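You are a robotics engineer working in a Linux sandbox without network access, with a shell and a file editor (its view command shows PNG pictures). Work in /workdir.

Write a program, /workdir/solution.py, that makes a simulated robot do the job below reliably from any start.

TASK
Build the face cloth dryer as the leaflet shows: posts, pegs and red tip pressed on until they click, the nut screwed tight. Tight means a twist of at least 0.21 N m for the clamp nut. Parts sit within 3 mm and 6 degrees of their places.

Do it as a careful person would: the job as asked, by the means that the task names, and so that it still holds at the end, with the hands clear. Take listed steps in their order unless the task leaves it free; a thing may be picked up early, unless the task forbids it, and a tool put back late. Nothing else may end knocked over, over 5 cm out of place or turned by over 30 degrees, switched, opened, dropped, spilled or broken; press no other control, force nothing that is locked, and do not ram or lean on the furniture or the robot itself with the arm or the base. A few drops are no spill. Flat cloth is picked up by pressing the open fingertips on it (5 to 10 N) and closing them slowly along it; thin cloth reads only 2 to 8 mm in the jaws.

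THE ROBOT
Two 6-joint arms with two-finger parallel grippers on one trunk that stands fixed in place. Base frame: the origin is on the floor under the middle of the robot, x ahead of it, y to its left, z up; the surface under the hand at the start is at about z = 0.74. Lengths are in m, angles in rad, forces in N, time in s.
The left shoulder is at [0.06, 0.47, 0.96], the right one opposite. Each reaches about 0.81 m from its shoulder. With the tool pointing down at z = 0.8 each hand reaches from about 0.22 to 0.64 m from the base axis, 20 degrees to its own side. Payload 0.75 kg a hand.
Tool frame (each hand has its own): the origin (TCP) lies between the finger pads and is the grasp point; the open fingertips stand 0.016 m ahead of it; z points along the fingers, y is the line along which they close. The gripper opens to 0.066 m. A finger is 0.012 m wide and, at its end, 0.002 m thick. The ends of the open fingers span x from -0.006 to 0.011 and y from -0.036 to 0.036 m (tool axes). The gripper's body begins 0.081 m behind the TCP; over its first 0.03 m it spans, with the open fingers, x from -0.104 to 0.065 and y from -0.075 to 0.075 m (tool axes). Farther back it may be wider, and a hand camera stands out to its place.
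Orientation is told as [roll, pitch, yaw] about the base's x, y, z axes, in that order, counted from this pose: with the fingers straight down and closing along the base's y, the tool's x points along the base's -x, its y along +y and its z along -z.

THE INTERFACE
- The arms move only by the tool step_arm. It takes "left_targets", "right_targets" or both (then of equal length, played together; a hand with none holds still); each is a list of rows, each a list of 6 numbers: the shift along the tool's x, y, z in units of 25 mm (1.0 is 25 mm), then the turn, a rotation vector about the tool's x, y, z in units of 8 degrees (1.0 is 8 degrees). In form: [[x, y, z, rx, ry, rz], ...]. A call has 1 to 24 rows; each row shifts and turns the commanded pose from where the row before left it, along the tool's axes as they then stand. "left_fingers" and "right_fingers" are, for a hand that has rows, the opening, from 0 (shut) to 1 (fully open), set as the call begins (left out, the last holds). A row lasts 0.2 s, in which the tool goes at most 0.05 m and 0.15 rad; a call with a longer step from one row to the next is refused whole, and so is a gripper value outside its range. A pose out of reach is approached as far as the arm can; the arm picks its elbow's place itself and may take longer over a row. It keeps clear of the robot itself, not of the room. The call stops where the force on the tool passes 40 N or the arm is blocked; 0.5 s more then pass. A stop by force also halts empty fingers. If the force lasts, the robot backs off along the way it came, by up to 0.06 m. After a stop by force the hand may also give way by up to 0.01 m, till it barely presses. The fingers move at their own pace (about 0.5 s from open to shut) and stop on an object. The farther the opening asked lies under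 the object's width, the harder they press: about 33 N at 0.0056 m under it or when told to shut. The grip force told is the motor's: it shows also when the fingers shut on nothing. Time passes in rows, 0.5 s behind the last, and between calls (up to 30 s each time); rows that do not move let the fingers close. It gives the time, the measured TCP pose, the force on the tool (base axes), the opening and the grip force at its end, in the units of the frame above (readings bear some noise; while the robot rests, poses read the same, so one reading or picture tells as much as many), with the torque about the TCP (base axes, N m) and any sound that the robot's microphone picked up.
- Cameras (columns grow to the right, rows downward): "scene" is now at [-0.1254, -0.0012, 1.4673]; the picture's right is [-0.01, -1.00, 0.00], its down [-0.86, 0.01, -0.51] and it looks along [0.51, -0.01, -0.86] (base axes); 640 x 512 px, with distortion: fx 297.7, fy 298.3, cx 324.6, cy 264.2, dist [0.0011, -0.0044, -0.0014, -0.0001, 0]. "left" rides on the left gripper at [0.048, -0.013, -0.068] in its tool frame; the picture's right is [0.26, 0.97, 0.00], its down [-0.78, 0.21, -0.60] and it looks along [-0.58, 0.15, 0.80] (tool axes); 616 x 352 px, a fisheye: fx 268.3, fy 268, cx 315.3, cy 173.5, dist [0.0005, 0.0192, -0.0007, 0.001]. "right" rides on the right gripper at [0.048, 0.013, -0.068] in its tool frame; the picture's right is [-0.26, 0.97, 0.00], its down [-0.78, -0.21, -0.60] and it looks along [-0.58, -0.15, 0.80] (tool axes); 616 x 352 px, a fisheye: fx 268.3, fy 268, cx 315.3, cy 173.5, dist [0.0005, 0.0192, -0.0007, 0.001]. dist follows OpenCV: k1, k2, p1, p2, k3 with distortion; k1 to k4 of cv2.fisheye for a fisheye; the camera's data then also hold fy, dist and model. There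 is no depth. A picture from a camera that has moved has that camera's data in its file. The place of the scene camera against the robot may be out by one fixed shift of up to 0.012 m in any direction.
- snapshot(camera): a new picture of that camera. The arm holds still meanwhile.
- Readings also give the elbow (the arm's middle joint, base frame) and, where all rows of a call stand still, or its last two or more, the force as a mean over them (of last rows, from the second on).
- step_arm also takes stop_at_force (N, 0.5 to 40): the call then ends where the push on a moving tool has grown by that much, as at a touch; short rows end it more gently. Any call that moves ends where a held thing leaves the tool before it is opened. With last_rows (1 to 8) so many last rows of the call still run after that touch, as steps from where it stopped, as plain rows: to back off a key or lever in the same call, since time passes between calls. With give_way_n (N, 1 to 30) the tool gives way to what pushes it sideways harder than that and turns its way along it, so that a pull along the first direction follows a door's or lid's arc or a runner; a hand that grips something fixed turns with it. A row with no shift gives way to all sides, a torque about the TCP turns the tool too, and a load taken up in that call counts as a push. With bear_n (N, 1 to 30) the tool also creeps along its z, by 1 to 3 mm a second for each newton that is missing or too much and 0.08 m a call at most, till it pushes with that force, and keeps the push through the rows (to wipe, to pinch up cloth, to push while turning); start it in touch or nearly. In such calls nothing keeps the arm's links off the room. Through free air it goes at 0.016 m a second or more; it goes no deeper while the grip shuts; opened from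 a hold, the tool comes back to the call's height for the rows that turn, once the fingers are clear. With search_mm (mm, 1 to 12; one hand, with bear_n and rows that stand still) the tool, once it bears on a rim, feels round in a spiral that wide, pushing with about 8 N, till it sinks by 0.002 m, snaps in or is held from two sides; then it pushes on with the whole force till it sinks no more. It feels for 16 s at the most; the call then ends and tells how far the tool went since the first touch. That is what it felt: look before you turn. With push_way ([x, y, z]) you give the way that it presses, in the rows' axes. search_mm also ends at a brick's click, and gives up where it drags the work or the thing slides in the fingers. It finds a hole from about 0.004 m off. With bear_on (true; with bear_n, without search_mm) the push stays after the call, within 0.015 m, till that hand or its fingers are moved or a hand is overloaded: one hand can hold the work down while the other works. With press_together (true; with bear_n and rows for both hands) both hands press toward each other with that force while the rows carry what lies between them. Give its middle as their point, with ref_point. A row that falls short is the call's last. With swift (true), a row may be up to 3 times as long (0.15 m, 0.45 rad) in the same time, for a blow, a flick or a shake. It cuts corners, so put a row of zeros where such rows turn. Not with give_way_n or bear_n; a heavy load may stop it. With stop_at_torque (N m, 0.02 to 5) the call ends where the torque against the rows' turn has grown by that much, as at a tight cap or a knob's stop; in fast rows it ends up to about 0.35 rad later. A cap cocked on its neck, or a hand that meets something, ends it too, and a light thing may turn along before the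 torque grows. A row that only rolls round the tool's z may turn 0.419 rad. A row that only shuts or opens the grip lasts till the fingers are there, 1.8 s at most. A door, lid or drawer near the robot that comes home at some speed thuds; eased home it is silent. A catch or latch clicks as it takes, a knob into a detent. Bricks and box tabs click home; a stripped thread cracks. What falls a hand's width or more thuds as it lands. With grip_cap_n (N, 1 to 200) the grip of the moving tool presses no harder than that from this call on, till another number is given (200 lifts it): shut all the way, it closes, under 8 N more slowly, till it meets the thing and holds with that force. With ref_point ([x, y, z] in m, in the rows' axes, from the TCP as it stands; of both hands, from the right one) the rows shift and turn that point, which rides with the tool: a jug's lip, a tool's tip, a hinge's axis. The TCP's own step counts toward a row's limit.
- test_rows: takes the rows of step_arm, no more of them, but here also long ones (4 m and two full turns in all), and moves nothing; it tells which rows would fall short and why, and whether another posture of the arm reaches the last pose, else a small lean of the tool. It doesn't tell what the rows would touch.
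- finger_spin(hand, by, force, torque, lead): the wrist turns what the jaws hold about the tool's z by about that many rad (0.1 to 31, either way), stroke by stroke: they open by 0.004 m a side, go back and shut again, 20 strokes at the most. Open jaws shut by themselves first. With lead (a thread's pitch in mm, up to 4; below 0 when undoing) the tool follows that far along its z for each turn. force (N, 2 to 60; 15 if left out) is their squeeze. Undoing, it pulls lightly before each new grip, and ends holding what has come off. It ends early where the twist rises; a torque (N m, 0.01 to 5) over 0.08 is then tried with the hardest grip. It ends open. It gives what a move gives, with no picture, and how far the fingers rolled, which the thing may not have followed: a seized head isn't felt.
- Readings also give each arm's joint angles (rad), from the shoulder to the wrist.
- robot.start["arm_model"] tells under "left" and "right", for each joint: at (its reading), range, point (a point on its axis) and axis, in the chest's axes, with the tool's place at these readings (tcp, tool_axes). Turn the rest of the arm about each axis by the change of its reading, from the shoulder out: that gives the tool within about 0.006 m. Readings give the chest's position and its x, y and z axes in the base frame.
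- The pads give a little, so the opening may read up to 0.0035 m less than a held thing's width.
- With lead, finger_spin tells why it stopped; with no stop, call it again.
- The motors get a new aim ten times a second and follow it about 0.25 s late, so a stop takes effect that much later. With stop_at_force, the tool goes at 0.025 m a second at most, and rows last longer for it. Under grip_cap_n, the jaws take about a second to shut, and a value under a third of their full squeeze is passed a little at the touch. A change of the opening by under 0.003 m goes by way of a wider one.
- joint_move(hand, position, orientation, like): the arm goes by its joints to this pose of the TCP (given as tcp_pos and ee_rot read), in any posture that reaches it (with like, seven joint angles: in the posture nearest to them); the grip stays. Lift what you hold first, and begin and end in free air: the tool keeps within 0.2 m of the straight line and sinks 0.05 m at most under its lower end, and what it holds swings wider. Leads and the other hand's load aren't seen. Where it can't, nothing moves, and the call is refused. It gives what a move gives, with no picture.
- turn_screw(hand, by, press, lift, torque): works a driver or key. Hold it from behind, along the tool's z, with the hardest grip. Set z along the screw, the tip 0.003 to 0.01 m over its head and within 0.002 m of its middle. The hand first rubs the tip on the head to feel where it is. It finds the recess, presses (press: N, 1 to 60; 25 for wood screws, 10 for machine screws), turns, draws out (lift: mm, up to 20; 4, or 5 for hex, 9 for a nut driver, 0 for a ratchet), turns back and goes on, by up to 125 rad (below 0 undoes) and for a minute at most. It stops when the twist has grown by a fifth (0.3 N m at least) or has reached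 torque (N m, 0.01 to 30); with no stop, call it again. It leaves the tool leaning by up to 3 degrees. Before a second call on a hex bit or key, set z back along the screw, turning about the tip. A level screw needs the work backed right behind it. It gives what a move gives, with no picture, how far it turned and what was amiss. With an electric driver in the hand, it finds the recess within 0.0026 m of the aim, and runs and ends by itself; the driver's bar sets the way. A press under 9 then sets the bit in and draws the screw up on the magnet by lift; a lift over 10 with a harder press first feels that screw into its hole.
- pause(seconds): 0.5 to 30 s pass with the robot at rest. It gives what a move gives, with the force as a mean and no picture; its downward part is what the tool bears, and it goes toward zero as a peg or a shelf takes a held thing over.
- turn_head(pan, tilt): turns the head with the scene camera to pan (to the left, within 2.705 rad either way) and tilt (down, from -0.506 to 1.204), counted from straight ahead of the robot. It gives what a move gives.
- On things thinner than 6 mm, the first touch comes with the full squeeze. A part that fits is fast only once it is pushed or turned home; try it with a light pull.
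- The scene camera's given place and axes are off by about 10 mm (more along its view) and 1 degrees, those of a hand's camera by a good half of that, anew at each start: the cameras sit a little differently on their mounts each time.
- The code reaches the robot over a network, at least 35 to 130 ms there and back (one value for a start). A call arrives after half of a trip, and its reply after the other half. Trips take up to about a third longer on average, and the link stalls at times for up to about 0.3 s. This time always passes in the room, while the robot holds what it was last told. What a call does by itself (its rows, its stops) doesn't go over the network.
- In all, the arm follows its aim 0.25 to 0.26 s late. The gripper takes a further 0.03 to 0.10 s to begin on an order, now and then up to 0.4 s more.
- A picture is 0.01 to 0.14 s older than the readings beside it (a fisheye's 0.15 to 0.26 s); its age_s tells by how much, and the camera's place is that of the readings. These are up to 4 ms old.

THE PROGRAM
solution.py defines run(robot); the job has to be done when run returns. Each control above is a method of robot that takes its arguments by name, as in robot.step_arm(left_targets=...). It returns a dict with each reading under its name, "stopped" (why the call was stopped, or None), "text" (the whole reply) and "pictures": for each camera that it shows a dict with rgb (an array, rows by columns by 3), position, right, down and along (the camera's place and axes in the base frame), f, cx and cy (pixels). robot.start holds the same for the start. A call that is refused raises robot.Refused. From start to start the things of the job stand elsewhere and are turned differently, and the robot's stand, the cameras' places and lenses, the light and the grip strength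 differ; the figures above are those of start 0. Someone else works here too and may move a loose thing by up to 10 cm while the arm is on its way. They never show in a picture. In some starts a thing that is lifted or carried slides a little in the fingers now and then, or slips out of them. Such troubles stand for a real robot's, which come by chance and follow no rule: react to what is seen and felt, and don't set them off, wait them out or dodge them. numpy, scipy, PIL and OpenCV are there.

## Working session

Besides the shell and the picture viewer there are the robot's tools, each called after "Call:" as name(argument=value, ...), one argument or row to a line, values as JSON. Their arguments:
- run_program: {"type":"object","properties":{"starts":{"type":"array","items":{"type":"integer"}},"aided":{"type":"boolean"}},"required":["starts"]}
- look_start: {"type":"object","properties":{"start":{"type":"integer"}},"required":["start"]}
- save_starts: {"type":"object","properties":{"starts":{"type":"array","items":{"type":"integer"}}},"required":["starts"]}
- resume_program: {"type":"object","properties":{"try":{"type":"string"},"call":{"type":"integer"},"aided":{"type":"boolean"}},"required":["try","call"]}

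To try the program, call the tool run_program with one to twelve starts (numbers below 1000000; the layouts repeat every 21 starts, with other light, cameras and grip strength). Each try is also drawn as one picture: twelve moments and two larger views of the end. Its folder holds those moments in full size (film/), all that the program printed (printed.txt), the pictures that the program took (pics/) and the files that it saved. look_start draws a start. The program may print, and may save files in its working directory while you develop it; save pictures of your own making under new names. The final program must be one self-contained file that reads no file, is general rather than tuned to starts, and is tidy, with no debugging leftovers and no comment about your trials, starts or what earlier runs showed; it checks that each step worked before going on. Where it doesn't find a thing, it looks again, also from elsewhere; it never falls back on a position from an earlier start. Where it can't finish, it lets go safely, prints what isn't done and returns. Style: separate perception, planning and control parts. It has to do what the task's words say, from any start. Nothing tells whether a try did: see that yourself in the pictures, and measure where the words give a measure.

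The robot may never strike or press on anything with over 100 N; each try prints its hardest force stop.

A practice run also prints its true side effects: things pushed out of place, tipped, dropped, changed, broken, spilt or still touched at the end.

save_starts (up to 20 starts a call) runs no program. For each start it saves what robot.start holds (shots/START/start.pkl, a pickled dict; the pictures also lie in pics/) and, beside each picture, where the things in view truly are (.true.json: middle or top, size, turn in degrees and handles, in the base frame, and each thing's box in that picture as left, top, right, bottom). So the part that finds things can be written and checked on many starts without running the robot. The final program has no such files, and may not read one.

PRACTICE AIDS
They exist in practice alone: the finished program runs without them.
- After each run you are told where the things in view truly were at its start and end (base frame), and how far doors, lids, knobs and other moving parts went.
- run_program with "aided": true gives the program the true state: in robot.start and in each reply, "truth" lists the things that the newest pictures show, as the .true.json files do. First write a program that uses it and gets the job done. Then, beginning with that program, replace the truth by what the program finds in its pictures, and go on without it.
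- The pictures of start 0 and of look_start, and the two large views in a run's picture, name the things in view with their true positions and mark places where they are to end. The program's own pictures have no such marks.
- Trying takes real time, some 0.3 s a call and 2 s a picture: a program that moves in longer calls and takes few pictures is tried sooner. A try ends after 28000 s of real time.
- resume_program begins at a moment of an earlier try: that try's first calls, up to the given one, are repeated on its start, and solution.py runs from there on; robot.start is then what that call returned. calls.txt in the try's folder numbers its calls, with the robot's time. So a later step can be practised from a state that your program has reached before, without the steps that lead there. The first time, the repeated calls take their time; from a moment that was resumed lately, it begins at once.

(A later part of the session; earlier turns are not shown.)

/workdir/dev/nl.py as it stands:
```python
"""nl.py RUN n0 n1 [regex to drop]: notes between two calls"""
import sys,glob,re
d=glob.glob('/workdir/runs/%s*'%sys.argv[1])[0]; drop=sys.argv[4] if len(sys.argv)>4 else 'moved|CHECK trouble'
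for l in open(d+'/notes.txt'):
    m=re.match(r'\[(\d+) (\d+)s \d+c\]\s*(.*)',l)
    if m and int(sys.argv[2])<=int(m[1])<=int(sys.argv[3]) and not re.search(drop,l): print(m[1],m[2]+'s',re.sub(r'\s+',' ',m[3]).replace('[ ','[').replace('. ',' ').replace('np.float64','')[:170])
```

```bash
cd /workdir; cat src/d_vision.py
```

```text
# ======================================================================
# Perception: cameras, pictures and the fitting of shapes to their edges
# ======================================================================

TINTS = ("teal", "yellow", "red")


class Rig:
    """Where a camera truly is. A hand's rig also knows the errors of its arm's readings.

    Its errors: six joint offsets, a shift of the base, and a twist of the camera on its mount.
    """

    HAND_SIGMA = np.r_[np.array([.5, .5, .5, 1., 1.5, 6.]) * DEG, [1 * MM] * 3, [6 * MM] * 3, [1 * DEG] * 3]
    HEAD_SIGMA = np.r_[[1e-7] * 9, [10 * MM] * 3, [1 * DEG] * 3]

    def __init__(self, mount, chain=None):
        self.chain, self.nominal_mount = chain, mount
        self.errors = np.zeros(15)
        self.sigma = self.HAND_SIGMA if chain else self.HEAD_SIGMA
        self.white = np.full(3, 150.0)

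    @property
    def mount(self):
        return nudge(self.nominal_mount, self.errors[9:])

    def tool(self, joints_read):
        if not self.chain:
            return np.eye(4)
        return shift(*self.errors[6:9]) @ self.chain.tool(joints_read + self.errors[:6])

    def sensitivity(self, joints_read):
        """How the tool and the camera move with the errors: twists about the base's origin."""
        tool, camera = np.zeros((6, 15)), np.zeros((6, 15))
        T = self.tool(joints_read)
        if self.chain:
            tool[:, :6] = self.chain.jacobian(joints_read + self.errors[:6], -self.errors[6:9])
            tool[:3, 6:9] = np.eye(3)
        camera[:, 9:] = about_origin((T @ self.mount)[:3, 3]) @ np.kron(np.eye(2), T[:3, :3])
        return tool, tool + camera


def about_origin(point):
    """The matrix that restates a twist about this point as a twist about the origin."""
    M = np.eye(6)
    M[:3, 3:] = np.cross(np.eye(3), point)
    return M


def camera_frame(data):
    u, _, v = np.linalg.svd(np.c_[data["right"], data["down"], data["along"]])
    return frame(u @ v, data["position"])


def ramp(x, zero, one):
    return np.clip((x - zero) / (one - zero), 0, 1)


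class Picture:
    """A picture with its lens, its colours, and the parts of the robot that are in the way."""

    def __init__(self, data, rig, joints_read=None, opening=0.0, other_hands=()):
        self.rgb, self.rig, self.joints_read, self.opening = data["rgb"], rig, joints_read, opening
        self.focal = np.array([data["f"], data.get("fy", data["f"])])
        self.middle = np.array([data["cx"], data["cy"]])
        self.warp, self.fisheye = np.array(data["dist"]), data["model"] == "fisheye"
        self.size = np.array(self.rgb.shape[1::-1])
        self.other_hands = list(other_hands)
        self.jitter = np.zeros(6)
        self.luma_chroma = cv2.cvtColor(self.rgb.astype(np.float32), cv2.COLOR_RGB2YCrCb)
        self.refresh()

    def refresh(self):
        """Redo what depends on the rig: the colour maps and the mask of the hand's own fingers."""
        self._colours, self._nearness = {}, None
        self.in_lens = np.ones(self.rgb.shape[:2], bool)
        if self.fisheye:
            lit = np.argwhere(cv2.blur(self.rgb.max(2), (3, 3)) > 30)[::7, ::-1]
            v, u = np.indices(self.in_lens.shape)
            reach = min(np.linalg.norm(lit - self.middle, axis=1).max(initial=0), 1.15 * self.focal[0]) - 6
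            self.in_lens = np.hypot(u - self.middle[0], v - self.middle[1]) < reach
        self.in_lens[:3], self.in_lens[-3:], self.in_lens[:, :3], self.in_lens[:, -3:] = (False,) * 4
        self.clear = self.in_lens & ~self._fingers() if self.rig.chain else self.in_lens

    def _fingers(self):
        mask = np.zeros(self.rgb.shape[:2], np.uint8)
        for side in finger_frames(self.opening):
            for outline in FINGER_SKINS:
                seen = apply(inv(self.rig.mount) @ side, outline)
                pixels = self.pixels(seen[seen[:, 2] > 2 * MM])
                if len(pixels) > 2:
                    cv2.fillConvexPoly(mask, cv2.convexHull(pixels.round().astype(np.int32)), 1)
        return cv2.dilate(mask, np.ones((7, 7), np.uint8)) > 0

    @property
    def tool(self):
        return nudge(self.rig.tool(self.joints_read), self.jitter)

    @property
    def pose(self):
        return self.tool @ self.rig.mount

    def pixels(self, points):
        """Where points given in the camera's frame show."""
        k = self.warp
        if self.fisheye:
            r = np.maximum(np.hypot(points[:, 0], points[:, 1]), 1e-9)
            angle = np.minimum(np.arctan2(r, points[:, 2]), 1.6)
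            a2 = angle * angle
            flat = points[:, :2] * (angle * (1 + a2 * (k[0] + a2 * (k[1] + a2 * (k[2] + a2 * k[3])))) / r)[:, None]
        else:
            x = np.clip(points[:, :2] / np.maximum(points[:, 2:], 1e-6), -2, 2)
            r2, xy = (x * x).sum(1, keepdims=True), x[:, :1] * x[:, 1:]
            flat = x * (1 + r2 * (k[0] + r2 * (k[1] + r2 * k[4]))) + 2 * xy * k[2:4] + (r2 + 2 * x * x) * k[3:1:-1]
        return flat * self.focal + self.middle

    def project(self, points):
        return self.pixels(apply(inv(self.pose), points))

    def lookup(self, image, pixels):
        at = np.clip(pixels.round().astype(int), 0, self.size - 1)
        return image[at[..., 1], at[..., 0]]

    def colour(self, name):
        """How surely each pixel has this colour, from 0 to 1, against the table's own shade."""
        if name not in self._colours:
            self._colours = dict(list(self._colours.items())[-2:])
            level = (cv2.GaussianBlur(self.rgb.astype(np.float32), (0, 0), 0.6) + 4) / self.rig.white.astype(np.float32)
            red, blue = np.log(level[..., 0] / level[..., 1]), np.log(level[..., 2] / level[..., 1])
            light, plain = level.mean(2), ramp(np.hypot(red, blue), 0.4, 0.25)
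            self._colours[name] = {
                "teal": lambda: ramp(red, -0.15, -0.5) * ramp(blue, -0.7, -0.4) * ramp(level[..., 1], 0.08, 0.16),
                "yellow": lambda: ramp(blue + 1.5 * red, -0.15, -0.55) * ramp(red, -0.1, 0.05) * ramp(light, 0.1, 0.2),
                "red": lambda: ramp(red + 0.7 * np.minimum(blue, 0), 0.25, 0.6) * ramp(level[..., 0], 0.15, 0.3),
                "wood": lambda: ramp(red, 0.12, 0.28) * ramp(blue, -0.12, -0.3) * ramp(light, 0.08, 0.16),
                "white": lambda: ramp(red, 0.26, 0.18) * ramp(np.abs(blue), 0.35, 0.25) * np.maximum(
                    ramp(red, 0.02, 0.055) * ramp(light, 0.55, 0.72), ramp(light, 1.25, 1.4)),
                "dark": lambda: plain * ramp(light, 0.68, 0.52),
                "table": lambda: ramp(np.hypot(2 * red, blue), 0.16, 0.08) * ramp(light, 0.5, 0.65) * ramp(light, 1.4, 1.2),
            }[name]().astype(np.float32)
        return self._colours[name]

    def profiles(self, image, pixels, normals, steps):
        """The image along each normal, at these steps from its pixel."""
        total = 0
        for aside in (-0.8, 0.0, 0.8):
            at = (pixels + aside * normals[:, ::-1] * [1, -1])[:, None] + normals[:, None] * steps[None, :, None]
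            at = at.astype(np.float32)
            total = total + cv2.remap(image, at[..., 0], at[..., 1], cv2.INTER_LINEAR, borderMode=cv2.BORDER_REPLICATE)
        return total / 3

    def slopes(self):
        smooth = cv2.GaussianBlur(self.luma_chroma, (0, 0), 0.6)
        return [cv2.Scharr(smooth, -1, *order, scale=1 / 32) for order in ((1, 0), (0, 1))]

    def edge_nearness(self):
        """For eight directions of the normal: 255 on a clear edge of that direction, fading with distance."""
        if self._nearness is not None:
            return self._nearness
        du, dv = self.slopes()
        gain = 150 / self.rig.white.mean() / (cv2.GaussianBlur(self.luma_chroma[..., 0], (0, 0), 0.6) + 10)
        squares = np.array([(np.cos(a) * du + np.sin(a) * dv) ** 2 @ [1, 4, 4] * gain for a in np.arange(8) * np.pi / 8], np.float32)
        most, near = squares.max(0) + 1e-9, np.ones((3, 3), np.uint8)
        crest = ramp(10 * np.sqrt(most), 0.8, 4) * ramp(most / cv2.dilate(most, near), 0.4, 0.9)
        maps = np.where(self.clear, crest * (squares / most) ** 4, 0.3).astype(np.float32)
        for layer in maps:
            for _ in range(9):
                np.maximum(layer, 0.72 * cv2.dilate(layer, near), out=layer)
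        self._nearness = (255 * maps).astype(np.uint8)
        return self._nearness

    def alignment(self, pixels, normals):
        """How well edges of the picture run through these pixels and across their normals, from 0 to 1."""
        at = (pixels + grid([-0.8, -0.8, 0], [0.81, 0.81, 0], 0.8).reshape(-1, 1, 3)[..., :2]).astype(np.float32)
        du, dv = (cv2.remap(slope, at[..., 0], at[..., 1], cv2.INTER_LINEAR) for slope in self.slopes())
        across, total = (du * normals[:, :1] + dv * normals[:, 1:]) ** 2 @ [1, 4, 4], (du ** 2 + dv ** 2) @ [1, 4, 4] + 1e-6
        return (np.tanh(np.sqrt(total) / 4) * (across / total) ** 6).mean(1).max()

    def find_edges(self, pixels, normals, reach):
        """The distance along each normal to a clear edge near by, and its weight."""
        steps = np.arange(-reach - 1.5, reach + 1.51, 0.5)
        profile = self.profiles(self.luma_chroma, pixels, normals, steps)
        slope, steps = (profile[:, 3:] - profile[:, :-3]) / 1.5, (steps[3:] + steps[:-3]) / 2
        gain = 150 / self.rig.white.mean()
        strength = 10 * np.sqrt(gain * (slope ** 2 @ [1, 4, 4]) / (profile[:, 1:-2, 0] + 10))
        inner = strength[:, 1:-1]
        peak = (inner >= strength[:, :-2]) & (inner > strength[:, 2:])
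        score = np.where(peak, np.sqrt(inner) * np.exp(-0.5 * (steps[1:-1] / (0.7 * reach)) ** 2), 0)
        row, best = np.arange(len(pixels)), score.argmax(1) + 1
        a, b, c = (strength[row, best + i] for i in (-1, 0, 1))
        found = steps[best] + 0.5 * np.clip(0.5 * (a - c) / np.minimum(a - 2 * b + c, -1e-6), -1, 1)
        return found, np.where(score.max(1) > 0, ramp(b, 1.5, 6.5), 0)

    def find_border(self, pixels, normals, reach, inside, outside, known):
        """The distance along each outward normal to where one map gives way to another, and its weight."""
        steps = np.arange(-reach - 3.0, reach + 3.1)
        valid = self.lookup(known, pixels[:, None] + normals[:, None] * steps[None, :, None])
        within, beyond = (self.profiles(image, pixels, normals, steps) * valid for image in (inside, outside))
        within = (within[:, :-6] + within[:, 1:-5] + within[:, 2:-4]) / 3
        beyond = (beyond[:, 4:-2] + beyond[:, 5:-1] + beyond[:, 6:]) / 3
        steps, match = steps[3:-3], within * beyond
        row, best = np.arange(len(pixels)), (match * (1 - 0.5 * np.abs(steps) / reach)).argmax(1)
        return steps[best], ramp(match[row, best], 0.15, 0.6)


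class Body:
    """A thing with a shape, a colour and a pose in the base frame."""

    def __init__(self, name, shape, colour=None, pose=None):
        self.name, self.shape, self.colour, self.pose = name, shape, colour, pose
        self.members = [self]

    def moved(self, pose):
        return Body(self.name, self.shape, self.colour, pose)

    @property
    def middle(self):
        return apply(self.pose, self.shape.middle)


def together(bodies):
    """One rigid body that stands for these, in the frame of the first."""
    shape = Shape(0)
    for body in bodies:
        shape.include(body.shape, inv(bodies[0].pose) @ body.pose)
    whole = Body(bodies[0].name, shape.done(), bodies[0].colour if len(bodies) == 1 else None, bodies[0].pose)
    whole.members, shape.symmetry = bodies, bodies[0].shape.symmetry
    return whole


class Edges:
    """The samples of a shape's edges that one picture can show."""

    def __init__(self, picture, shape, pose, blockers=(), outline_only=False, known=None):
        camera = picture.pose
        eye, to_camera = apply(inv(pose), camera[:3, 3]), inv(camera) @ pose
        points, outward, seen, outline = shape.edges_from(eye)
        keep = np.flatnonzero(seen & outline if outline_only else seen)
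        local = apply(to_camera, points[keep])
        pixels, depth = picture.pixels(local), np.linalg.norm(local, axis=1)
        along = picture.pixels(local + 1e-4 * shape.tangent[keep] @ to_camera[:3, :3].T) - pixels
        out = picture.pixels(local + 1e-4 * outward[keep] @ to_camera[:3, :3].T) - pixels
        normals = unit(along[:, ::-1] * [1, -1])
        normals *= np.sign((normals * out).sum(1, keepdims=True) + 1e-12)
        good = np.linalg.norm(along, axis=1) > 0.25e-4 * picture.focal[0] / depth
        self.facing = int(good.sum())
        good &= picture.lookup(picture.clear if known is None else known, pixels)
        if good.any():
            good[good] = ~shape.hides(points[keep[good]], eye)
        world = apply(pose, points[keep])
        for other in blockers:
            if good.any():
                back = inv(other.pose)
                good[good] = ~other.shape.hides(apply(back, world[good]), apply(back, camera[:3, 3]), 0.3 * MM)
        self.index, self.outline = keep[good], outline[keep[good]]
        self.points, self.pixels, self.normals = world[good], pixels[good], normals[good]
        moved = [picture.pixels(local[good] + 1e-5 * axis) for axis in camera[:3, :3]]
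        self.motion = (np.stack(moved, 2) - self.pixels[..., None]) / 1e-5
        self.gradient = np.einsum("ij,ijk->ik", self.normals, self.motion)

    def __len__(self):
        return len(self.points)

    def response(self, pivot):
        """How far each sample moves along its normal, in pixels, for a twist about the pivot."""
        return np.c_[self.gradient, np.cross(self.points - pivot, self.gradient)]

    def shares(self, pivot):
        """Weights that add up to 1; samples that tell what few others tell weigh more."""
        effects = self.response(pivot) * np.repeat([2 * MM, 3 * DEG], 3)
        leverage = (effects @ np.linalg.inv(effects.T @ effects + 3 * np.eye(6)) * effects).sum(1)
        return 0.6 * leverage / leverage.sum() + 0.4 / len(self)


def in_the_way(picture, body, others):
    """Those of the other bodies that may hide some of this one."""
    eye = picture.pose[:3, 3]
    sight = body.middle - eye
    found = []
    for other in list(others) + picture.other_hands:
        if other is not body and other.pose is not None:
            share = np.clip((other.middle - eye) @ sight / (sight @ sight), 0, 1)
            if np.linalg.norm(other.middle - eye - share * sight) < other.shape.radius + share * body.shape.radius:
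                found.append(other)
    return found


def spread(millimetres, degrees, axes=np.eye(3)):
    """The covariance of a twist, from its spreads along and about these axes."""
    both = np.kron(np.eye(2), axes)
    sigma = np.r_[np.broadcast_to(millimetres, 3) * MM, np.broadcast_to(degrees, 3) * DEG]
    return both @ np.diag(sigma ** 2) @ both.T


def best_twist(picture, edges, body, doubt, rng):
    """Of the twists about the body's middle that the doubt allows, the one that best matches its edges."""
    motion = np.concatenate([edges.motion, np.cross((edges.points - body.middle)[:, None], edges.motion)], 2)
    direction = np.round(np.arctan2(*edges.normals.T[::-1]) / np.pi * 8).astype(int) % 8
    worth, stiffness = min(70, 0.7 * len(edges)) * edges.shares(body.middle), np.linalg.inv(doubt)
    tinted = body.colour in TINTS
    tint = 0.3 + 0.7 * ramp(picture.colour(body.colour), 0.1, 0.5) if tinted else None
    inward = (-2 * edges.normals * edges.outline[:, None]).round().astype(int)

    def score(twists):
        at = edges.pixels + (twists @ motion.reshape(-1, 6).T).reshape(len(twists), -1, 2)
        at = np.clip(at + 0.5, 2, picture.size - 3).astype(int)
        match = picture.edge_nearness()[direction, at[..., 1], at[..., 0]] / np.float32(255)
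        if tinted:
            match *= tint[at[..., 1] + inward[:, 1], at[..., 0] + inward[:, 0]]
        return match @ worth - 2 * np.sqrt(1 + (twists @ stiffness * twists).sum(1))

    effects = edges.response(body.middle)
    twists = rng.normal(size=(2500, 6)) @ np.linalg.cholesky(doubt).T * rng.uniform(0, 2, (2500, 1))
    scores = score(twists)
    for keep, pixels in ((200, 3), (140, 2.5), (100, 2), (70, 1.5), (50, 1), (35, 1), (25, 0.7), (15, 0.5)):
        scatter = np.linalg.inv(stiffness + effects.T @ effects / len(effects) / pixels ** 2)
        steps = rng.normal(size=(keep, 14, 6)) @ np.linalg.cholesky(scatter).T * rng.random((keep, 14, 1))
        steps[:, 0] = 0
        tried = twists[np.argsort(-scores)[:keep], None] + steps
        scores = score(tried.reshape(-1, 6)).reshape(keep, -1)
        twists, scores = tried[np.arange(keep), scores.argmax(1)], scores.max(1)
    return twists[scores.argmax()]


class Fit:
    """A joint least-squares fit of bodies, and if asked of the rigs, to the edges in some pictures.

    Each body comes with the covariance of its pose, about its middle. Each picture may be off its
    rig's prediction by a small jitter, but for the anchor, in whose frame the result is then exact.
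    """

    JITTER = np.array([0.3 * MM] * 3 + [0.1 * DEG] * 3)
    SAMPLES_WORTH = 60

    def __init__(self, pictures, doubts, others=(), rigs=(), anchor=None, steady=False, jitter=1):
        self.pictures, self.bodies, self.others, self.rigs = list(pictures), list(doubts), list(others), list(rigs)
        self.first_poses = [self._centred(body) for body in self.bodies]
        blocks = [np.linalg.inv(doubts[body]) for body in self.bodies]
        self.loose = [] if steady else [p for p in self.pictures if p is not anchor]
        blocks += [np.diag((jitter * self.JITTER) ** -2)] * len(self.loose)
        blocks += [np.diag(rig.sigma ** -2) for rig in self.rigs]
        ends = np.cumsum([len(block) for block in blocks])
        self.columns = {id(thing): np.arange(end - len(block), end)
                        for thing, block, end in zip(self.bodies + self.loose + self.rigs, blocks, ends)}
        self.prior = block_diag(*blocks)
        self.information = self.prior
        self.unmatched = []

    @staticmethod
    def _centred(body):
        return frame(body.pose[:3, :3], body.middle)

    def _measure(self, picture, shape, pose, colour, reach, blockers, known=None):
        edges = Edges(picture, shape, pose, blockers, outline_only=colour is not None, known=known)
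        if len(edges) < 6:
            return None
        if colour is None:
            found, weight = picture.find_edges(edges.pixels, edges.normals, reach)
        else:
            inside = picture.colour(colour)
            outside = picture.colour("table") if colour == "wood" else 1 - inside
            found, weight = picture.find_border(edges.pixels, edges.normals, reach, inside, outside,
                                                picture.clear if known is None else known)
        return edges, found, weight * min(1.0, self.SAMPLES_WORTH / len(edges))

    def _terms(self, reach, by_colour):
        """Per picture and body: the unknowns concerned, their effects, the offsets found, their weights."""
        for picture in self.pictures:
            rig_moves = picture.rig.sensitivity(picture.joints_read) if picture.rig in self.rigs else None
            for body in self.bodies:
                if (by_colour and body.colour is None) or (picture, body) in self.unmatched:
                    continue
                blockers = in_the_way(picture, body, self.bodies + self.others)
                seen = self._measure(picture, body.shape, body.pose, body.colour if by_colour else None, reach, blockers)
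                if seen:
                    edges, found, weight = seen
                    columns, effects = [self.columns[id(body)]], [edges.response(body.middle)]
                    if picture in self.loose:
                        columns.append(self.columns[id(picture)])
                        effects.append(-edges.response(picture.tool[:3, 3]))
                    if rig_moves:
                        columns.append(self.columns[id(picture.rig)])
                        effects.append(-edges.response(np.zeros(3)) @ rig_moves[1])
                    yield np.concatenate(columns), np.hstack(effects), found, weight
            if rig_moves and picture.rig.chain:
                yield from self._finger_terms(picture, rig_moves, reach, by_colour)

    def _finger_terms(self, picture, rig_moves, reach, by_colour):
        for side in finger_frames(picture.opening):
            seen = self._measure(picture, FINGER, picture.tool @ side, "dark" if by_colour else None,
                                 reach, (), picture.in_lens)
            if seen:
                edges, found, weight = seen
                effects = edges.response(np.zeros(3)) @ (rig_moves[0] - rig_moves[1])
                yield self.columns[id(picture.rig)], effects, found, weight / len(self.pictures)

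    def _step(self, reach, by_colour):
        terms = list(self._terms(reach, by_colour))
        drift = [offset(self._centred(body), first) for body, first in zip(self.bodies, self.first_poses)]
        drift = np.concatenate(drift + [p.jitter for p in self.loose] + [rig.errors for rig in self.rigs])
        step = np.zeros(len(drift))
        for scale in reach * np.array([0.7, 0.4, 0.3, 0.3]):
            self.information, pull = self.prior.copy(), -self.prior @ drift
            for columns, effects, found, weight in terms:
                misfit = (found - effects @ step[columns]) / scale
                weighted = effects.T * (weight / (1 + misfit ** 2) ** 2 / max(0.35 * reach, 0.4) ** 2)
                self.information[np.ix_(columns, columns)] += weighted @ effects
                pull[columns] += weighted @ found
            step = np.linalg.solve(self.information, pull)
        self._take(step)

    def _take(self, step):
        for body in self.bodies:
            body.pose = nudge(self._centred(body), step[self.columns[id(body)]]) @ shift(*-body.shape.middle)
        for picture in self.loose:
            picture.jitter = picture.jitter + step[self.columns[id(picture)]]
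        for rig in self.rigs:
            rig.errors = rig.errors + step[self.columns[id(rig)]]

    def lock_on(self, rng):
        """Match each body in each picture in turn, searching as widely as the earlier matches leave room."""
        self.unmatched = list(product(self.pictures, self.bodies))
        for picture in self.pictures:
            for body in self.bodies:
                self.unmatched.remove((picture, body))
                edges = Edges(picture, body.shape, body.pose, in_the_way(picture, body, self.bodies + self.others))
                if len(edges) < 12:
                    continue
                relative = np.zeros((6, len(self.prior)))
                relative[:, self.columns[id(body)]] = np.eye(6)
                if picture in self.loose:
                    relative[:, self.columns[id(picture)]] = -about_origin(picture.tool[:3, 3] - body.middle)
                gain = np.linalg.solve(self.information, relative.T)
                doubt = relative @ gain
                twist = best_twist(picture, edges, body, doubt + spread(0.3, 0.3), rng)
                self._take(gain @ np.linalg.solve(doubt, twist))
                self.run((), (2, 1.5))
        return self

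    def run(self, by_colour=(), by_edges=(3, 2, 1.5, 1.2)):
        """Steps with these reaches in pixels: first to the borders of colours, then to all edges."""
        for reach in by_colour:
            self._step(reach, True)
        for reach in by_edges:
            self._step(reach, False)
        return self

    def covariance(self, body):
        columns = self.columns[id(body)]
        return np.linalg.inv(self.information)[np.ix_(columns, columns)]


def turn_of_holes(pictures, body, others):
    """By how much a body with six-sided holes is turned from its pose, where a picture shows that plainly; else 0."""
    turns, plainest = np.arange(0, 60, 4) * DEG, (0.45, 0.0)
    for picture in pictures:
        blockers, scores = in_the_way(picture, body, others), []
        for turn in turns:
            edges = Edges(picture, body.shape, body.pose @ frame(rz(turn)), blockers)
            rim = body.shape.kind[edges.index] == 1
            if rim.sum() < 18:
                break
            scores.append(picture.alignment(edges.pixels[rim], edges.normals[rim]))
        else:
            phase = np.angle((scores - np.min(scores)) ** 3 @ np.exp(6j * turns))
            plainest = max(plainest, (np.ptp(scores) * (max(scores) > 0.75), phase / 6))
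    return plainest[1]


def support(pictures, body, others=()):
    """The share of a body's visible edges that the pictures confirm, and how many were visible.

    Edges in deep shadow tell little either way.
    """
    confirmed = visible = 0
    for picture in pictures:
        edges = Edges(picture, body.shape, body.pose, in_the_way(picture, body, others))
        if len(edges):
            found, weight = picture.find_edges(edges.pixels, edges.normals, 1.5)
            weight = weight * (np.abs(found) < 0.8)
            if body.colour not in (None, "white", "wood"):
                within = picture.lookup(picture.colour(body.colour), edges.pixels - 2 * edges.normals)
                weight = weight * np.where(edges.outline, ramp(within, 0.1, 0.4), 1)
            shade = picture.lookup(picture.luma_chroma[..., 0], edges.pixels - 2 * edges.normals) / picture.rig.white.mean()
            weight = np.maximum(weight, 0.35 * ramp(shade, 0.16, 0.08))
            confirmed, visible = confirmed + weight @ edges.shares(body.middle) * len(edges), visible + len(edges)
    return confirmed / max(visible, 1), visible
```

```bash
cd /workdir; cat src/e_search.py; cd dev; python nl.py 031_start16 975 1000 'CHECK'
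```

```text
# ======================================================================
# Perception: finding things in pictures
# ======================================================================

def grid(low, high, spacing):
    axes = [np.arange(a, b + spacing / 2, spacing) for a, b in zip(low, high)]
    return np.stack(np.meshgrid(*axes, indexing="ij"), -1)


def rotations(vectors):
    return Rotation.from_rotvec(vectors).as_matrix()


def ground_at(places, bodies, table):
    """The height of the table, or of a board among these bodies, at these places."""
    ground = np.full(places.shape[:-1], table)
    for board in (body for body in bodies if body.colour == "wood"):
        local = apply(inv(board.pose), places)[..., :2]
        ground[((local > board.shape.low[:2] + 2 * MM) & (local < board.shape.high[:2] - 2 * MM)).all(-1)] = board.pose[2, 3]
    return ground


def balance_white(rig, pictures, table):
    """Set the rig's white to the shade of the bare table."""
    points = grid([0.3, -0.55, table], [0.8, 0.55, table], 8 * MM).reshape(-1, 3)
    shades = []
    for picture in pictures:
        pixels = picture.project(points)
        shades.append(picture.lookup(cv2.blur(picture.rgb, (5, 5)), pixels[picture.lookup(picture.clear, pixels)]) + 4.0)
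    shades = np.vstack(shades)
    tint = np.log(shades[:, [0, 2]] / shades[:, 1:2])
    plain = (np.abs(tint - [-0.05, -0.1]) < [0.35, 0.25]).all(1)
    plain &= shades[:, 1] > 0.6 * np.percentile(shades[plain, 1], 80)
    plain &= np.abs(tint[:, 0] - np.percentile(tint[plain, 0], 30)) < 0.03
    rig.white = np.median(shades[plain], 0)
    for picture in pictures:
        picture.refresh()


def covered(picture, bodies, grow=2):
    """The mask of all that these bodies take up in the picture; of a board, only its sockets count."""
    mask = np.zeros(picture.clear.shape, np.uint8)
    to_camera = inv(picture.pose)
    for body in bodies:
        for skin in body.shape.coarse_skins[:-1 if body.colour == "wood" else None]:
            seen = apply(to_camera @ body.pose, skin)
            seen = seen[seen[:, 2] > 0.1 * np.linalg.norm(seen, axis=1)]
            if len(seen) > 2:
                cv2.fillConvexPoly(mask, cv2.convexHull(picture.pixels(seen).round().astype(np.int32)), 1)
    return cv2.dilate(mask, np.ones((2 * grow + 1,) * 2, np.uint8)) > 0


class Judge:
    """Rates rival poses of a body by how much of its colour they cover and how many edges they match."""

    def __init__(self, pictures, body, others):
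        self.pictures, self.others, self.gains = pictures, [other for other in others if other is not body], []
        near = [other for other in self.others if np.linalg.norm(other.middle - body.middle) < 0.25]
        for picture in pictures if body.colour else ():
            shows = picture.colour(body.colour)
            alike = covered(picture, [other for other in near if other.colour == body.colour], 0)
            before = covered(picture, [other for other in in_the_way(picture, body, near) if not behind(picture, other, body)])
            self.gains.append((picture, (shows * ~alike - (1 - shows) * ~before) * picture.clear))

    def coverage(self, trials):
        totals = np.array([sum(gain[covered(picture, [trial], 0)].sum() for picture, gain in self.gains) for trial in trials])
        return totals / max(totals.max(), 1)

    def merits(self, trials):
        return self.coverage(trials) + [support(self.pictures, trial, self.others)[0] for trial in trials]

    def reconsider(self, body):
        """Give the body that one of its lookalike poses which explains the pictures best."""
        trials = [body.moved(body.pose @ change) for change in body.shape.lookalikes]
        best = trials[:1] + [trials[1 + i] for i in np.argsort(-self.coverage(trials)[1:])[:3]]
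        for trial in best[1:]:
            Fit(self.pictures, {trial: spread(3, 8)}, self.others, steady=True).run((), (3, 2, 1.5, 1.2))
        body.pose = best[np.argmax(self.merits(best) + 0.03 * np.eye(len(best))[0])].pose


def behind(picture, body, other):
    eye = picture.pose[:3, 3]
    return np.linalg.norm(body.middle - eye) > np.linalg.norm(other.middle - eye) + body.shape.radius


def find_boards(picture, table, size=(317 * MM, 266 * MM), cell=4 * MM):
    """Frames at the middles of the two wooden boards, the left one first; None if not both show."""
    peaks = []
    plane = grid([-0.45, -0.9, 0], [0.45, 0.9, 0], cell)[:, :, 0]
    inner, outer = (tuple(int((side + grown) / cell) | 1 for side in size[::-1]) for grown in (0, 0.04))
    for yaw in np.arange(-30, 31, 1.5) * DEG:
        points = apply(frame(rz(yaw), (0.55, 0, table + 8 * MM)), plane)
        pixels = picture.project(points.reshape(-1, 3)).reshape(*plane.shape[:2], 2)
        gain = (picture.lookup(picture.colour("wood"), pixels) - picture.lookup(picture.colour("table"), pixels))
        gain = gain * picture.lookup(picture.clear, pixels)
        within, around = (cv2.boxFilter(gain, -1, box, normalize=False) for box in (inner, outer))
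        score = within / np.prod(inner) - (around - within) / (np.prod(outer) - np.prod(inner))
        for _ in range(2):
            best = np.unravel_index(score.argmax(), score.shape)
            peaks.append((score[best], frame(rz(yaw), points[best])))
            score[:, max(best[1] - inner[0], 0):best[1] + inner[0]] = -1
    peaks.sort(key=lambda peak: -peak[0])
    second = next(peak for peak in peaks if np.linalg.norm((peak[1] - peaks[0][1])[:3, 3]) > size[1])
    return sorted([peaks[0][1], second[1]], key=lambda T: -T[1, 3]) if second[0] > 0.6 else None


def find_leaflet(picture, shape, table, rack):
    """The pose behind the rack at which the card's face best covers white, with bare table round it."""
    _, y1, z1 = shape.high
    slope = shape.corners[0][shape.corners[0][:, 2].argmax(), 0] / z1
    face = np.array([[z * slope, y, z] for z in np.linspace(0.01, z1 / 2, 5) for y in np.linspace(0.01 - y1, y1 - 0.01, 15)])
    around = np.array([[-0.012, y, 0] for y in np.linspace(-y1, y1, 20)] +
                      [[x, side * (y1 + 0.03), 0] for x in np.linspace(0, 0.06, 5) for side in (1, -1)])
    white, places = picture.colour("white"), grid([0.3, -0.2, 0], [0.5, 0.08, 0], 6 * MM).reshape(-1, 3)
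    places = places + [*rack[:2, 3], table]
    best = (0, None)
    for yaw in np.arange(-14, 15, 2) * DEG:
        share = [picture.lookup(white, picture.project((places[:, None] + probes @ rz(yaw).T).reshape(-1, 3)))
                 .reshape(len(places), -1).mean(1) for probes in (face, around)]
        score = share[0] - 0.5 * share[1]
        if score.max() > best[0]:
            best = (score.max(), frame(rz(yaw), places[score.argmax()]))
    return best[1]


def find_table_edge(pictures, guess, span):
    """A frame on the table's edge, with its x pointing into the table, from one that is roughly so."""
    plane = grid([-0.1, span[0], 0], [0.1, span[1], 0], 2 * MM)[:, ::10, 0]
    shows, sees = np.zeros(plane.shape[:2]), np.full(plane.shape[:2], 1e-3)
    for picture in pictures:
        pixels = picture.project(apply(guess, plane.reshape(-1, 3))).reshape(*plane.shape[:2], 2)
        shade = picture.lookup(picture.luma_chroma[..., 0], pixels) / picture.rig.white.mean()
        sees += picture.lookup(picture.clear, pixels)
        shows += picture.lookup(picture.clear, pixels) * ramp(shade, 0.4, 0.7)
    total = np.cumsum(shows / sees, 0)
    step = (total[16:] - 2 * total[8:-8] + total[:-16]) / 8 * (sees[:-16] > 0.5)
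    x, y, _ = plane[step.argmax(0) + 8, np.arange(plane.shape[1])][step.max(0) > 0.4].T
    if len(x) < 6:
        return None
    slope = theilslopes(x, y)[0]
    return guess @ frame(rz(-slope), (np.median(x - slope * y), 0, 0))


class Finder:
    """Finds loose things of one shape and colour in a few pictures.

    The pictures vote on which cells of space hold the colour, poses are tried against these cells,
    and the best ones are fitted to the edges in the pictures, which confirm them or not.
    """

    CELL = 1.5 * MM
    LIKELY, CERTAIN = 0.5, 0.65

    def __init__(self, pictures, known, table, rng):
        self.pictures, self.known, self.table, self.rng = pictures, list(known), table, rng

    def _weights(self, picture, points, pixels):
        return picture.lookup(self._free[picture], pixels) * ramp(np.linalg.norm(points - picture.pose[:3, 3], axis=1), 0.75, 0.25)

    def _votes(self, colour, points, pictures):
        shows, sees = np.zeros(len(points)), np.zeros(len(points))
        for picture in pictures:
            pixels = picture.project(points)
            weight = self._weights(picture, points, pixels)
            sees += weight
            shows += weight * picture.lookup(picture.colour(colour), pixels)
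        return (shows / (sees + 0.15)) ** 2

    def _patches(self, colour, low, high):
        """Boxes on the table over which the colour shows, the largest first."""
        plane = grid([*low, 0], [*high, 0], 4 * MM)[:, :, 0]
        layers = [self._votes(colour, plane.reshape(-1, 3) + EZ * (self.table + height * MM), self.pictures)
                  for height in (6, 16, 28)]
        marked = (np.max(layers, 0).reshape(plane.shape[:2]) > 0.4).astype(np.uint8)
        count, labels = cv2.connectedComponents(cv2.dilate(marked, np.ones((5, 5), np.uint8)))
        patches = [plane[(labels == i) & (marked > 0)] for i in range(1, count)]
        return sorted((patch for patch in patches if len(patch) > 4), key=len, reverse=True)

    def _guesses(self, body, patch, upright):
        """The few distinct poses that best fill the patch's cells."""
        shape, rng = body.shape, self.rng
        cell = max(self.CELL, shape.radius / 25)
        low = np.r_[patch.min(0)[:2] - 0.02, self.table - 0.015]
        cells = grid(low, np.r_[patch.max(0)[:2] + 0.02, self.table + 0.07], cell)
        patch = patch + EZ * self.table
        pictures = sorted(self.pictures, key=lambda p: -self._weights(p, patch, p.project(patch)).sum())[:6]
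        coarse = self._votes(body.colour, cells[::2, ::2, ::2].reshape(-1, 3), pictures) > 0.1
        near = binary_dilation(coarse.reshape(cells[::2, ::2, ::2].shape[:3]))
        near = near[np.ix_(*(np.arange(n) // 2 for n in cells.shape[:3]))]
        filled = np.zeros(near.shape)
        filled[near] = self._votes(body.colour, cells[near], pictures)
        filled[[0, -1]] = filled[:, [0, -1]] = filled[:, :, [0, -1]] = 0
        seeds = cells[(filled > 0.4) & (cells[..., 2] > self.table) & (cells[..., 2] < self.table + 0.05)]
        if len(seeds) < 5:
            return []
        inner, shell = shape.probes
        probes, ground = np.vstack([inner, shell]), ground_at(cells[:, :, 0], self.known, self.table)
        worth = np.r_[np.full(len(inner), 1 / len(inner)), np.full(len(shell), -0.5 / len(shell))]

        def score(R, p):
            if len(p) > 2000:
                return np.concatenate([score(R[i:i + 2000], p[i:i + 2000]) for i in range(0, len(p), 2000)])
            at = probes @ R.transpose(0, 2, 1) + p[:, None]
            i, j, k = np.clip(((at - low) / cell + 0.5).astype(int), 0, np.array(filled.shape) - 1).transpose(2, 0, 1)
            lowest = (at[..., 2] - ground[i, j])[:, :len(inner)].min(1)
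            astray = 0.3 * ramp(lowest, 0, -6 * MM) + 0.2 * ramp(lowest, 5 * MM, 20 * MM) + 3 * (p[:, 2] - self.table - 0.015)
            astray = astray + upright * (ramp(R[:, 2, 2], 0.95, 0.8) + 0.1 * ramp(R[:, 2, 2], 1, 0.95) ** 0.5)
            return filled[i, j, k] @ worth - astray

        count = 4000 if upright else 30000
        rests = shape.rests[:1] if upright else shape.rests
        R = rotations(rng.uniform(-np.pi, np.pi, (count, 1)) * EZ) @ rests[rng.integers(len(rests), size=count)]
        R = rotations(rng.normal(size=(count, 3)) * rng.choice([0, 0.1, 0.3], (count, 1))) @ R
        p = seeds[rng.integers(len(seeds), size=count)] - (R @ inner[rng.integers(len(inner), size=count), :, None])[..., 0]
        scores = score(R, p)
        for keep, size in ((500, 5), (350, 4), (250, 3), (180, 2), (120, 1.5), (90, 1), (70, 0.7)):
            keep //= 4 if upright else 1
            best = np.argsort(-scores)[:keep]
            steps = rng.normal(size=(keep, 24, 6)) * size * MM * (rng.random((keep, 24, 6)) < 0.5)
            steps[:, 0] = 0
            turns = (steps[..., 3:] * shape.turn_scale).reshape(-1, 3)
            R, p = R[best].repeat(24, 0) @ rotations(turns), p[best].repeat(24, 0) + steps[..., :3].reshape(-1, 3)
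            scores = score(R, p)
            winners = scores.reshape(keep, 24).argmax(1) + 24 * np.arange(keep)
            R, p, scores = R[winners], p[winners], scores[winners]
        guesses = []
        for i in np.argsort(-scores):
            pose = frame(R[i], p[i]) @ shift(*-shape.middle)
            if scores[i] > max(0.3, scores.max() - 0.15) and all(shape.differs(pose, other) for other in guesses):
                guesses.append(pose)
        return guesses[:3]

    def _confirmed(self, body, guesses):
        """The best of the guesses once fitted to the edges, and the share of these that the pictures confirm."""
        trials = [body.moved(pose) for pose in guesses]
        pictures = best_pictures(self.pictures, trials[0], 4)
        judge, jitters = Judge(pictures, trials[0], self.known), [picture.jitter for picture in pictures]
        for trial in trials:
            Fit(pictures, {trial: spread(4, 5 if body.kind.stands else 8)}, self.known, steady=True).run((5, 3), (2.5, 2, 1.5, 1.2))
            judge.reconsider(trial)
        trials.append(body.moved(guesses[0]))
        Fit(pictures, {trials[-1]: spread(3, 5)}, self.known, steady=True).lock_on(self.rng).run((), (1.2,))
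        best = trials[judge.merits(trials).argmax()]
        Fit(pictures, {best: spread(1, 2)}, self.known, jitter=3).run((), (2, 1.5, 1.2))
        share, count = support(pictures, best, self.known)
        for picture, jitter in zip(pictures, jitters):
            picture.jitter = jitter
        return share * min(1, count / 40), best.pose

    def find(self, bodies, low, high, upright=False):
        """Give poses to as many of these like bodies as show between two corners."""
        waiting, weak, colour = list(bodies), [], bodies[0].colour
        self._free = {picture: picture.clear & ~covered(picture, picture.other_hands) for picture in self.pictures}
        self._mask(self.known, colour)
        patches = self._patches(colour, low, high)
        while patches and waiting:
            patch, body = patches.pop(0), waiting[0]
            guesses = self._guesses(body, patch, upright) if len(patch) * (4 * MM) ** 2 > 0.25 * body.shape.least_shadow else []
            share, pose = self._confirmed(body, guesses) if guesses else (0, None)
            if share < self.CERTAIN:
                weak.append((share, pose))
                continue
            self._take(waiting, pose)
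            rest = patch[body.shape.distance(apply(inv(pose), np.c_[patch[:, :2], np.full(len(patch), body.middle[2])])) > 6 * MM]
            if len(rest) > 4:
                patches.insert(0, rest)
        for share, pose in sorted(weak, key=lambda trial: -trial[0]):
            if waiting and share > self.LIKELY:
                self._take(waiting, pose)

    def _mask(self, bodies, colour):
        """Leave out the pixels that known bodies explain, or in which they may hide the colour."""
        for picture, free in self._free.items():
            free &= ~covered(picture, [body for body in bodies if body.colour in (colour, "white", None) or colour not in TINTS])
            free &= ~covered(picture, bodies, 1) | (picture.colour(colour) > 0.5)

    def _take(self, waiting, pose):
        body = waiting.pop(0)
        body.pose = pose
        self.known.append(body)
        self._mask([body], body.colour)


def best_pictures(pictures, body, count):
    """The pictures that show most of the body, and largest."""
    points = apply(body.pose, body.shape.probes[0] + body.shape.middle)
    worth = [p.lookup(p.clear, p.project(points)).mean() ** 2 / np.linalg.norm(p.pose[:3, 3] - body.middle)
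             for p in pictures]
    return [pictures[i] for i in np.argsort(worth)[::-1][:count] if worth[i] > 0]
975 1693s regrip [1.1 0.6 1.3 1 -0.4 0 ] 30.5
977 1697s STROKE None 2.13866190998049 [0.4 3.2 5.9 -0.4 -0.7 -45.3] [-0.04, 0.11, 0.04]
982 1702s fits [0.56 0.36] [0.56 0.39]
982 1702s moved [2.1 0.1 -0.1 -0.9 -0.5 -0.5]
982 1702s joint [0.56 0.36] [0.1 -2.1 -0.5 -0.9 -0.6 -0.4] astray [0.4 3.2 5.9 -0.4 -0.7 -45.3]
983 1704s !! the nut is not seen on its thread
987 1707s fits [0.71 0.8 ] [0.74 0.75]
987 1707s moved [2.6 0.1 0.9 -0.1 0.6 0.3]
987 1707s joint [0.71 0.8 ] [0.7 -1.2 0.7 -0.4 -0.5 0.2] astray [0.4 -0 6 0.8 -0.6 -45.2]
987 1707s RESULT nut clicks 0 [0.4 -0 6 0.8 -0.6 -45.2]
991 1724s step_arm ['right hand out of reach, approached as far as the arm can: row 14 (row 14: joint 6 at its end (1 is at the sho']
994 1728s !! the fingers are blocked on their way to the nut
998 1730s fits [0.74 0.86] [0.75 0.87]
998 1730s moved [2.1 -2.1 -0.5 0.4 -0.8 0.1]
998 1730s joint [0.74 0.86] [0.6 -0.7 -0.6 0.4 0.5 0.2] astray [0 -0.3 6.1 -0.4 -1.1 -45.3]
998 1730s RESULT nut clicks 0 [0 -0.3 6.1 -0.4 -1.1 -45.3]
```

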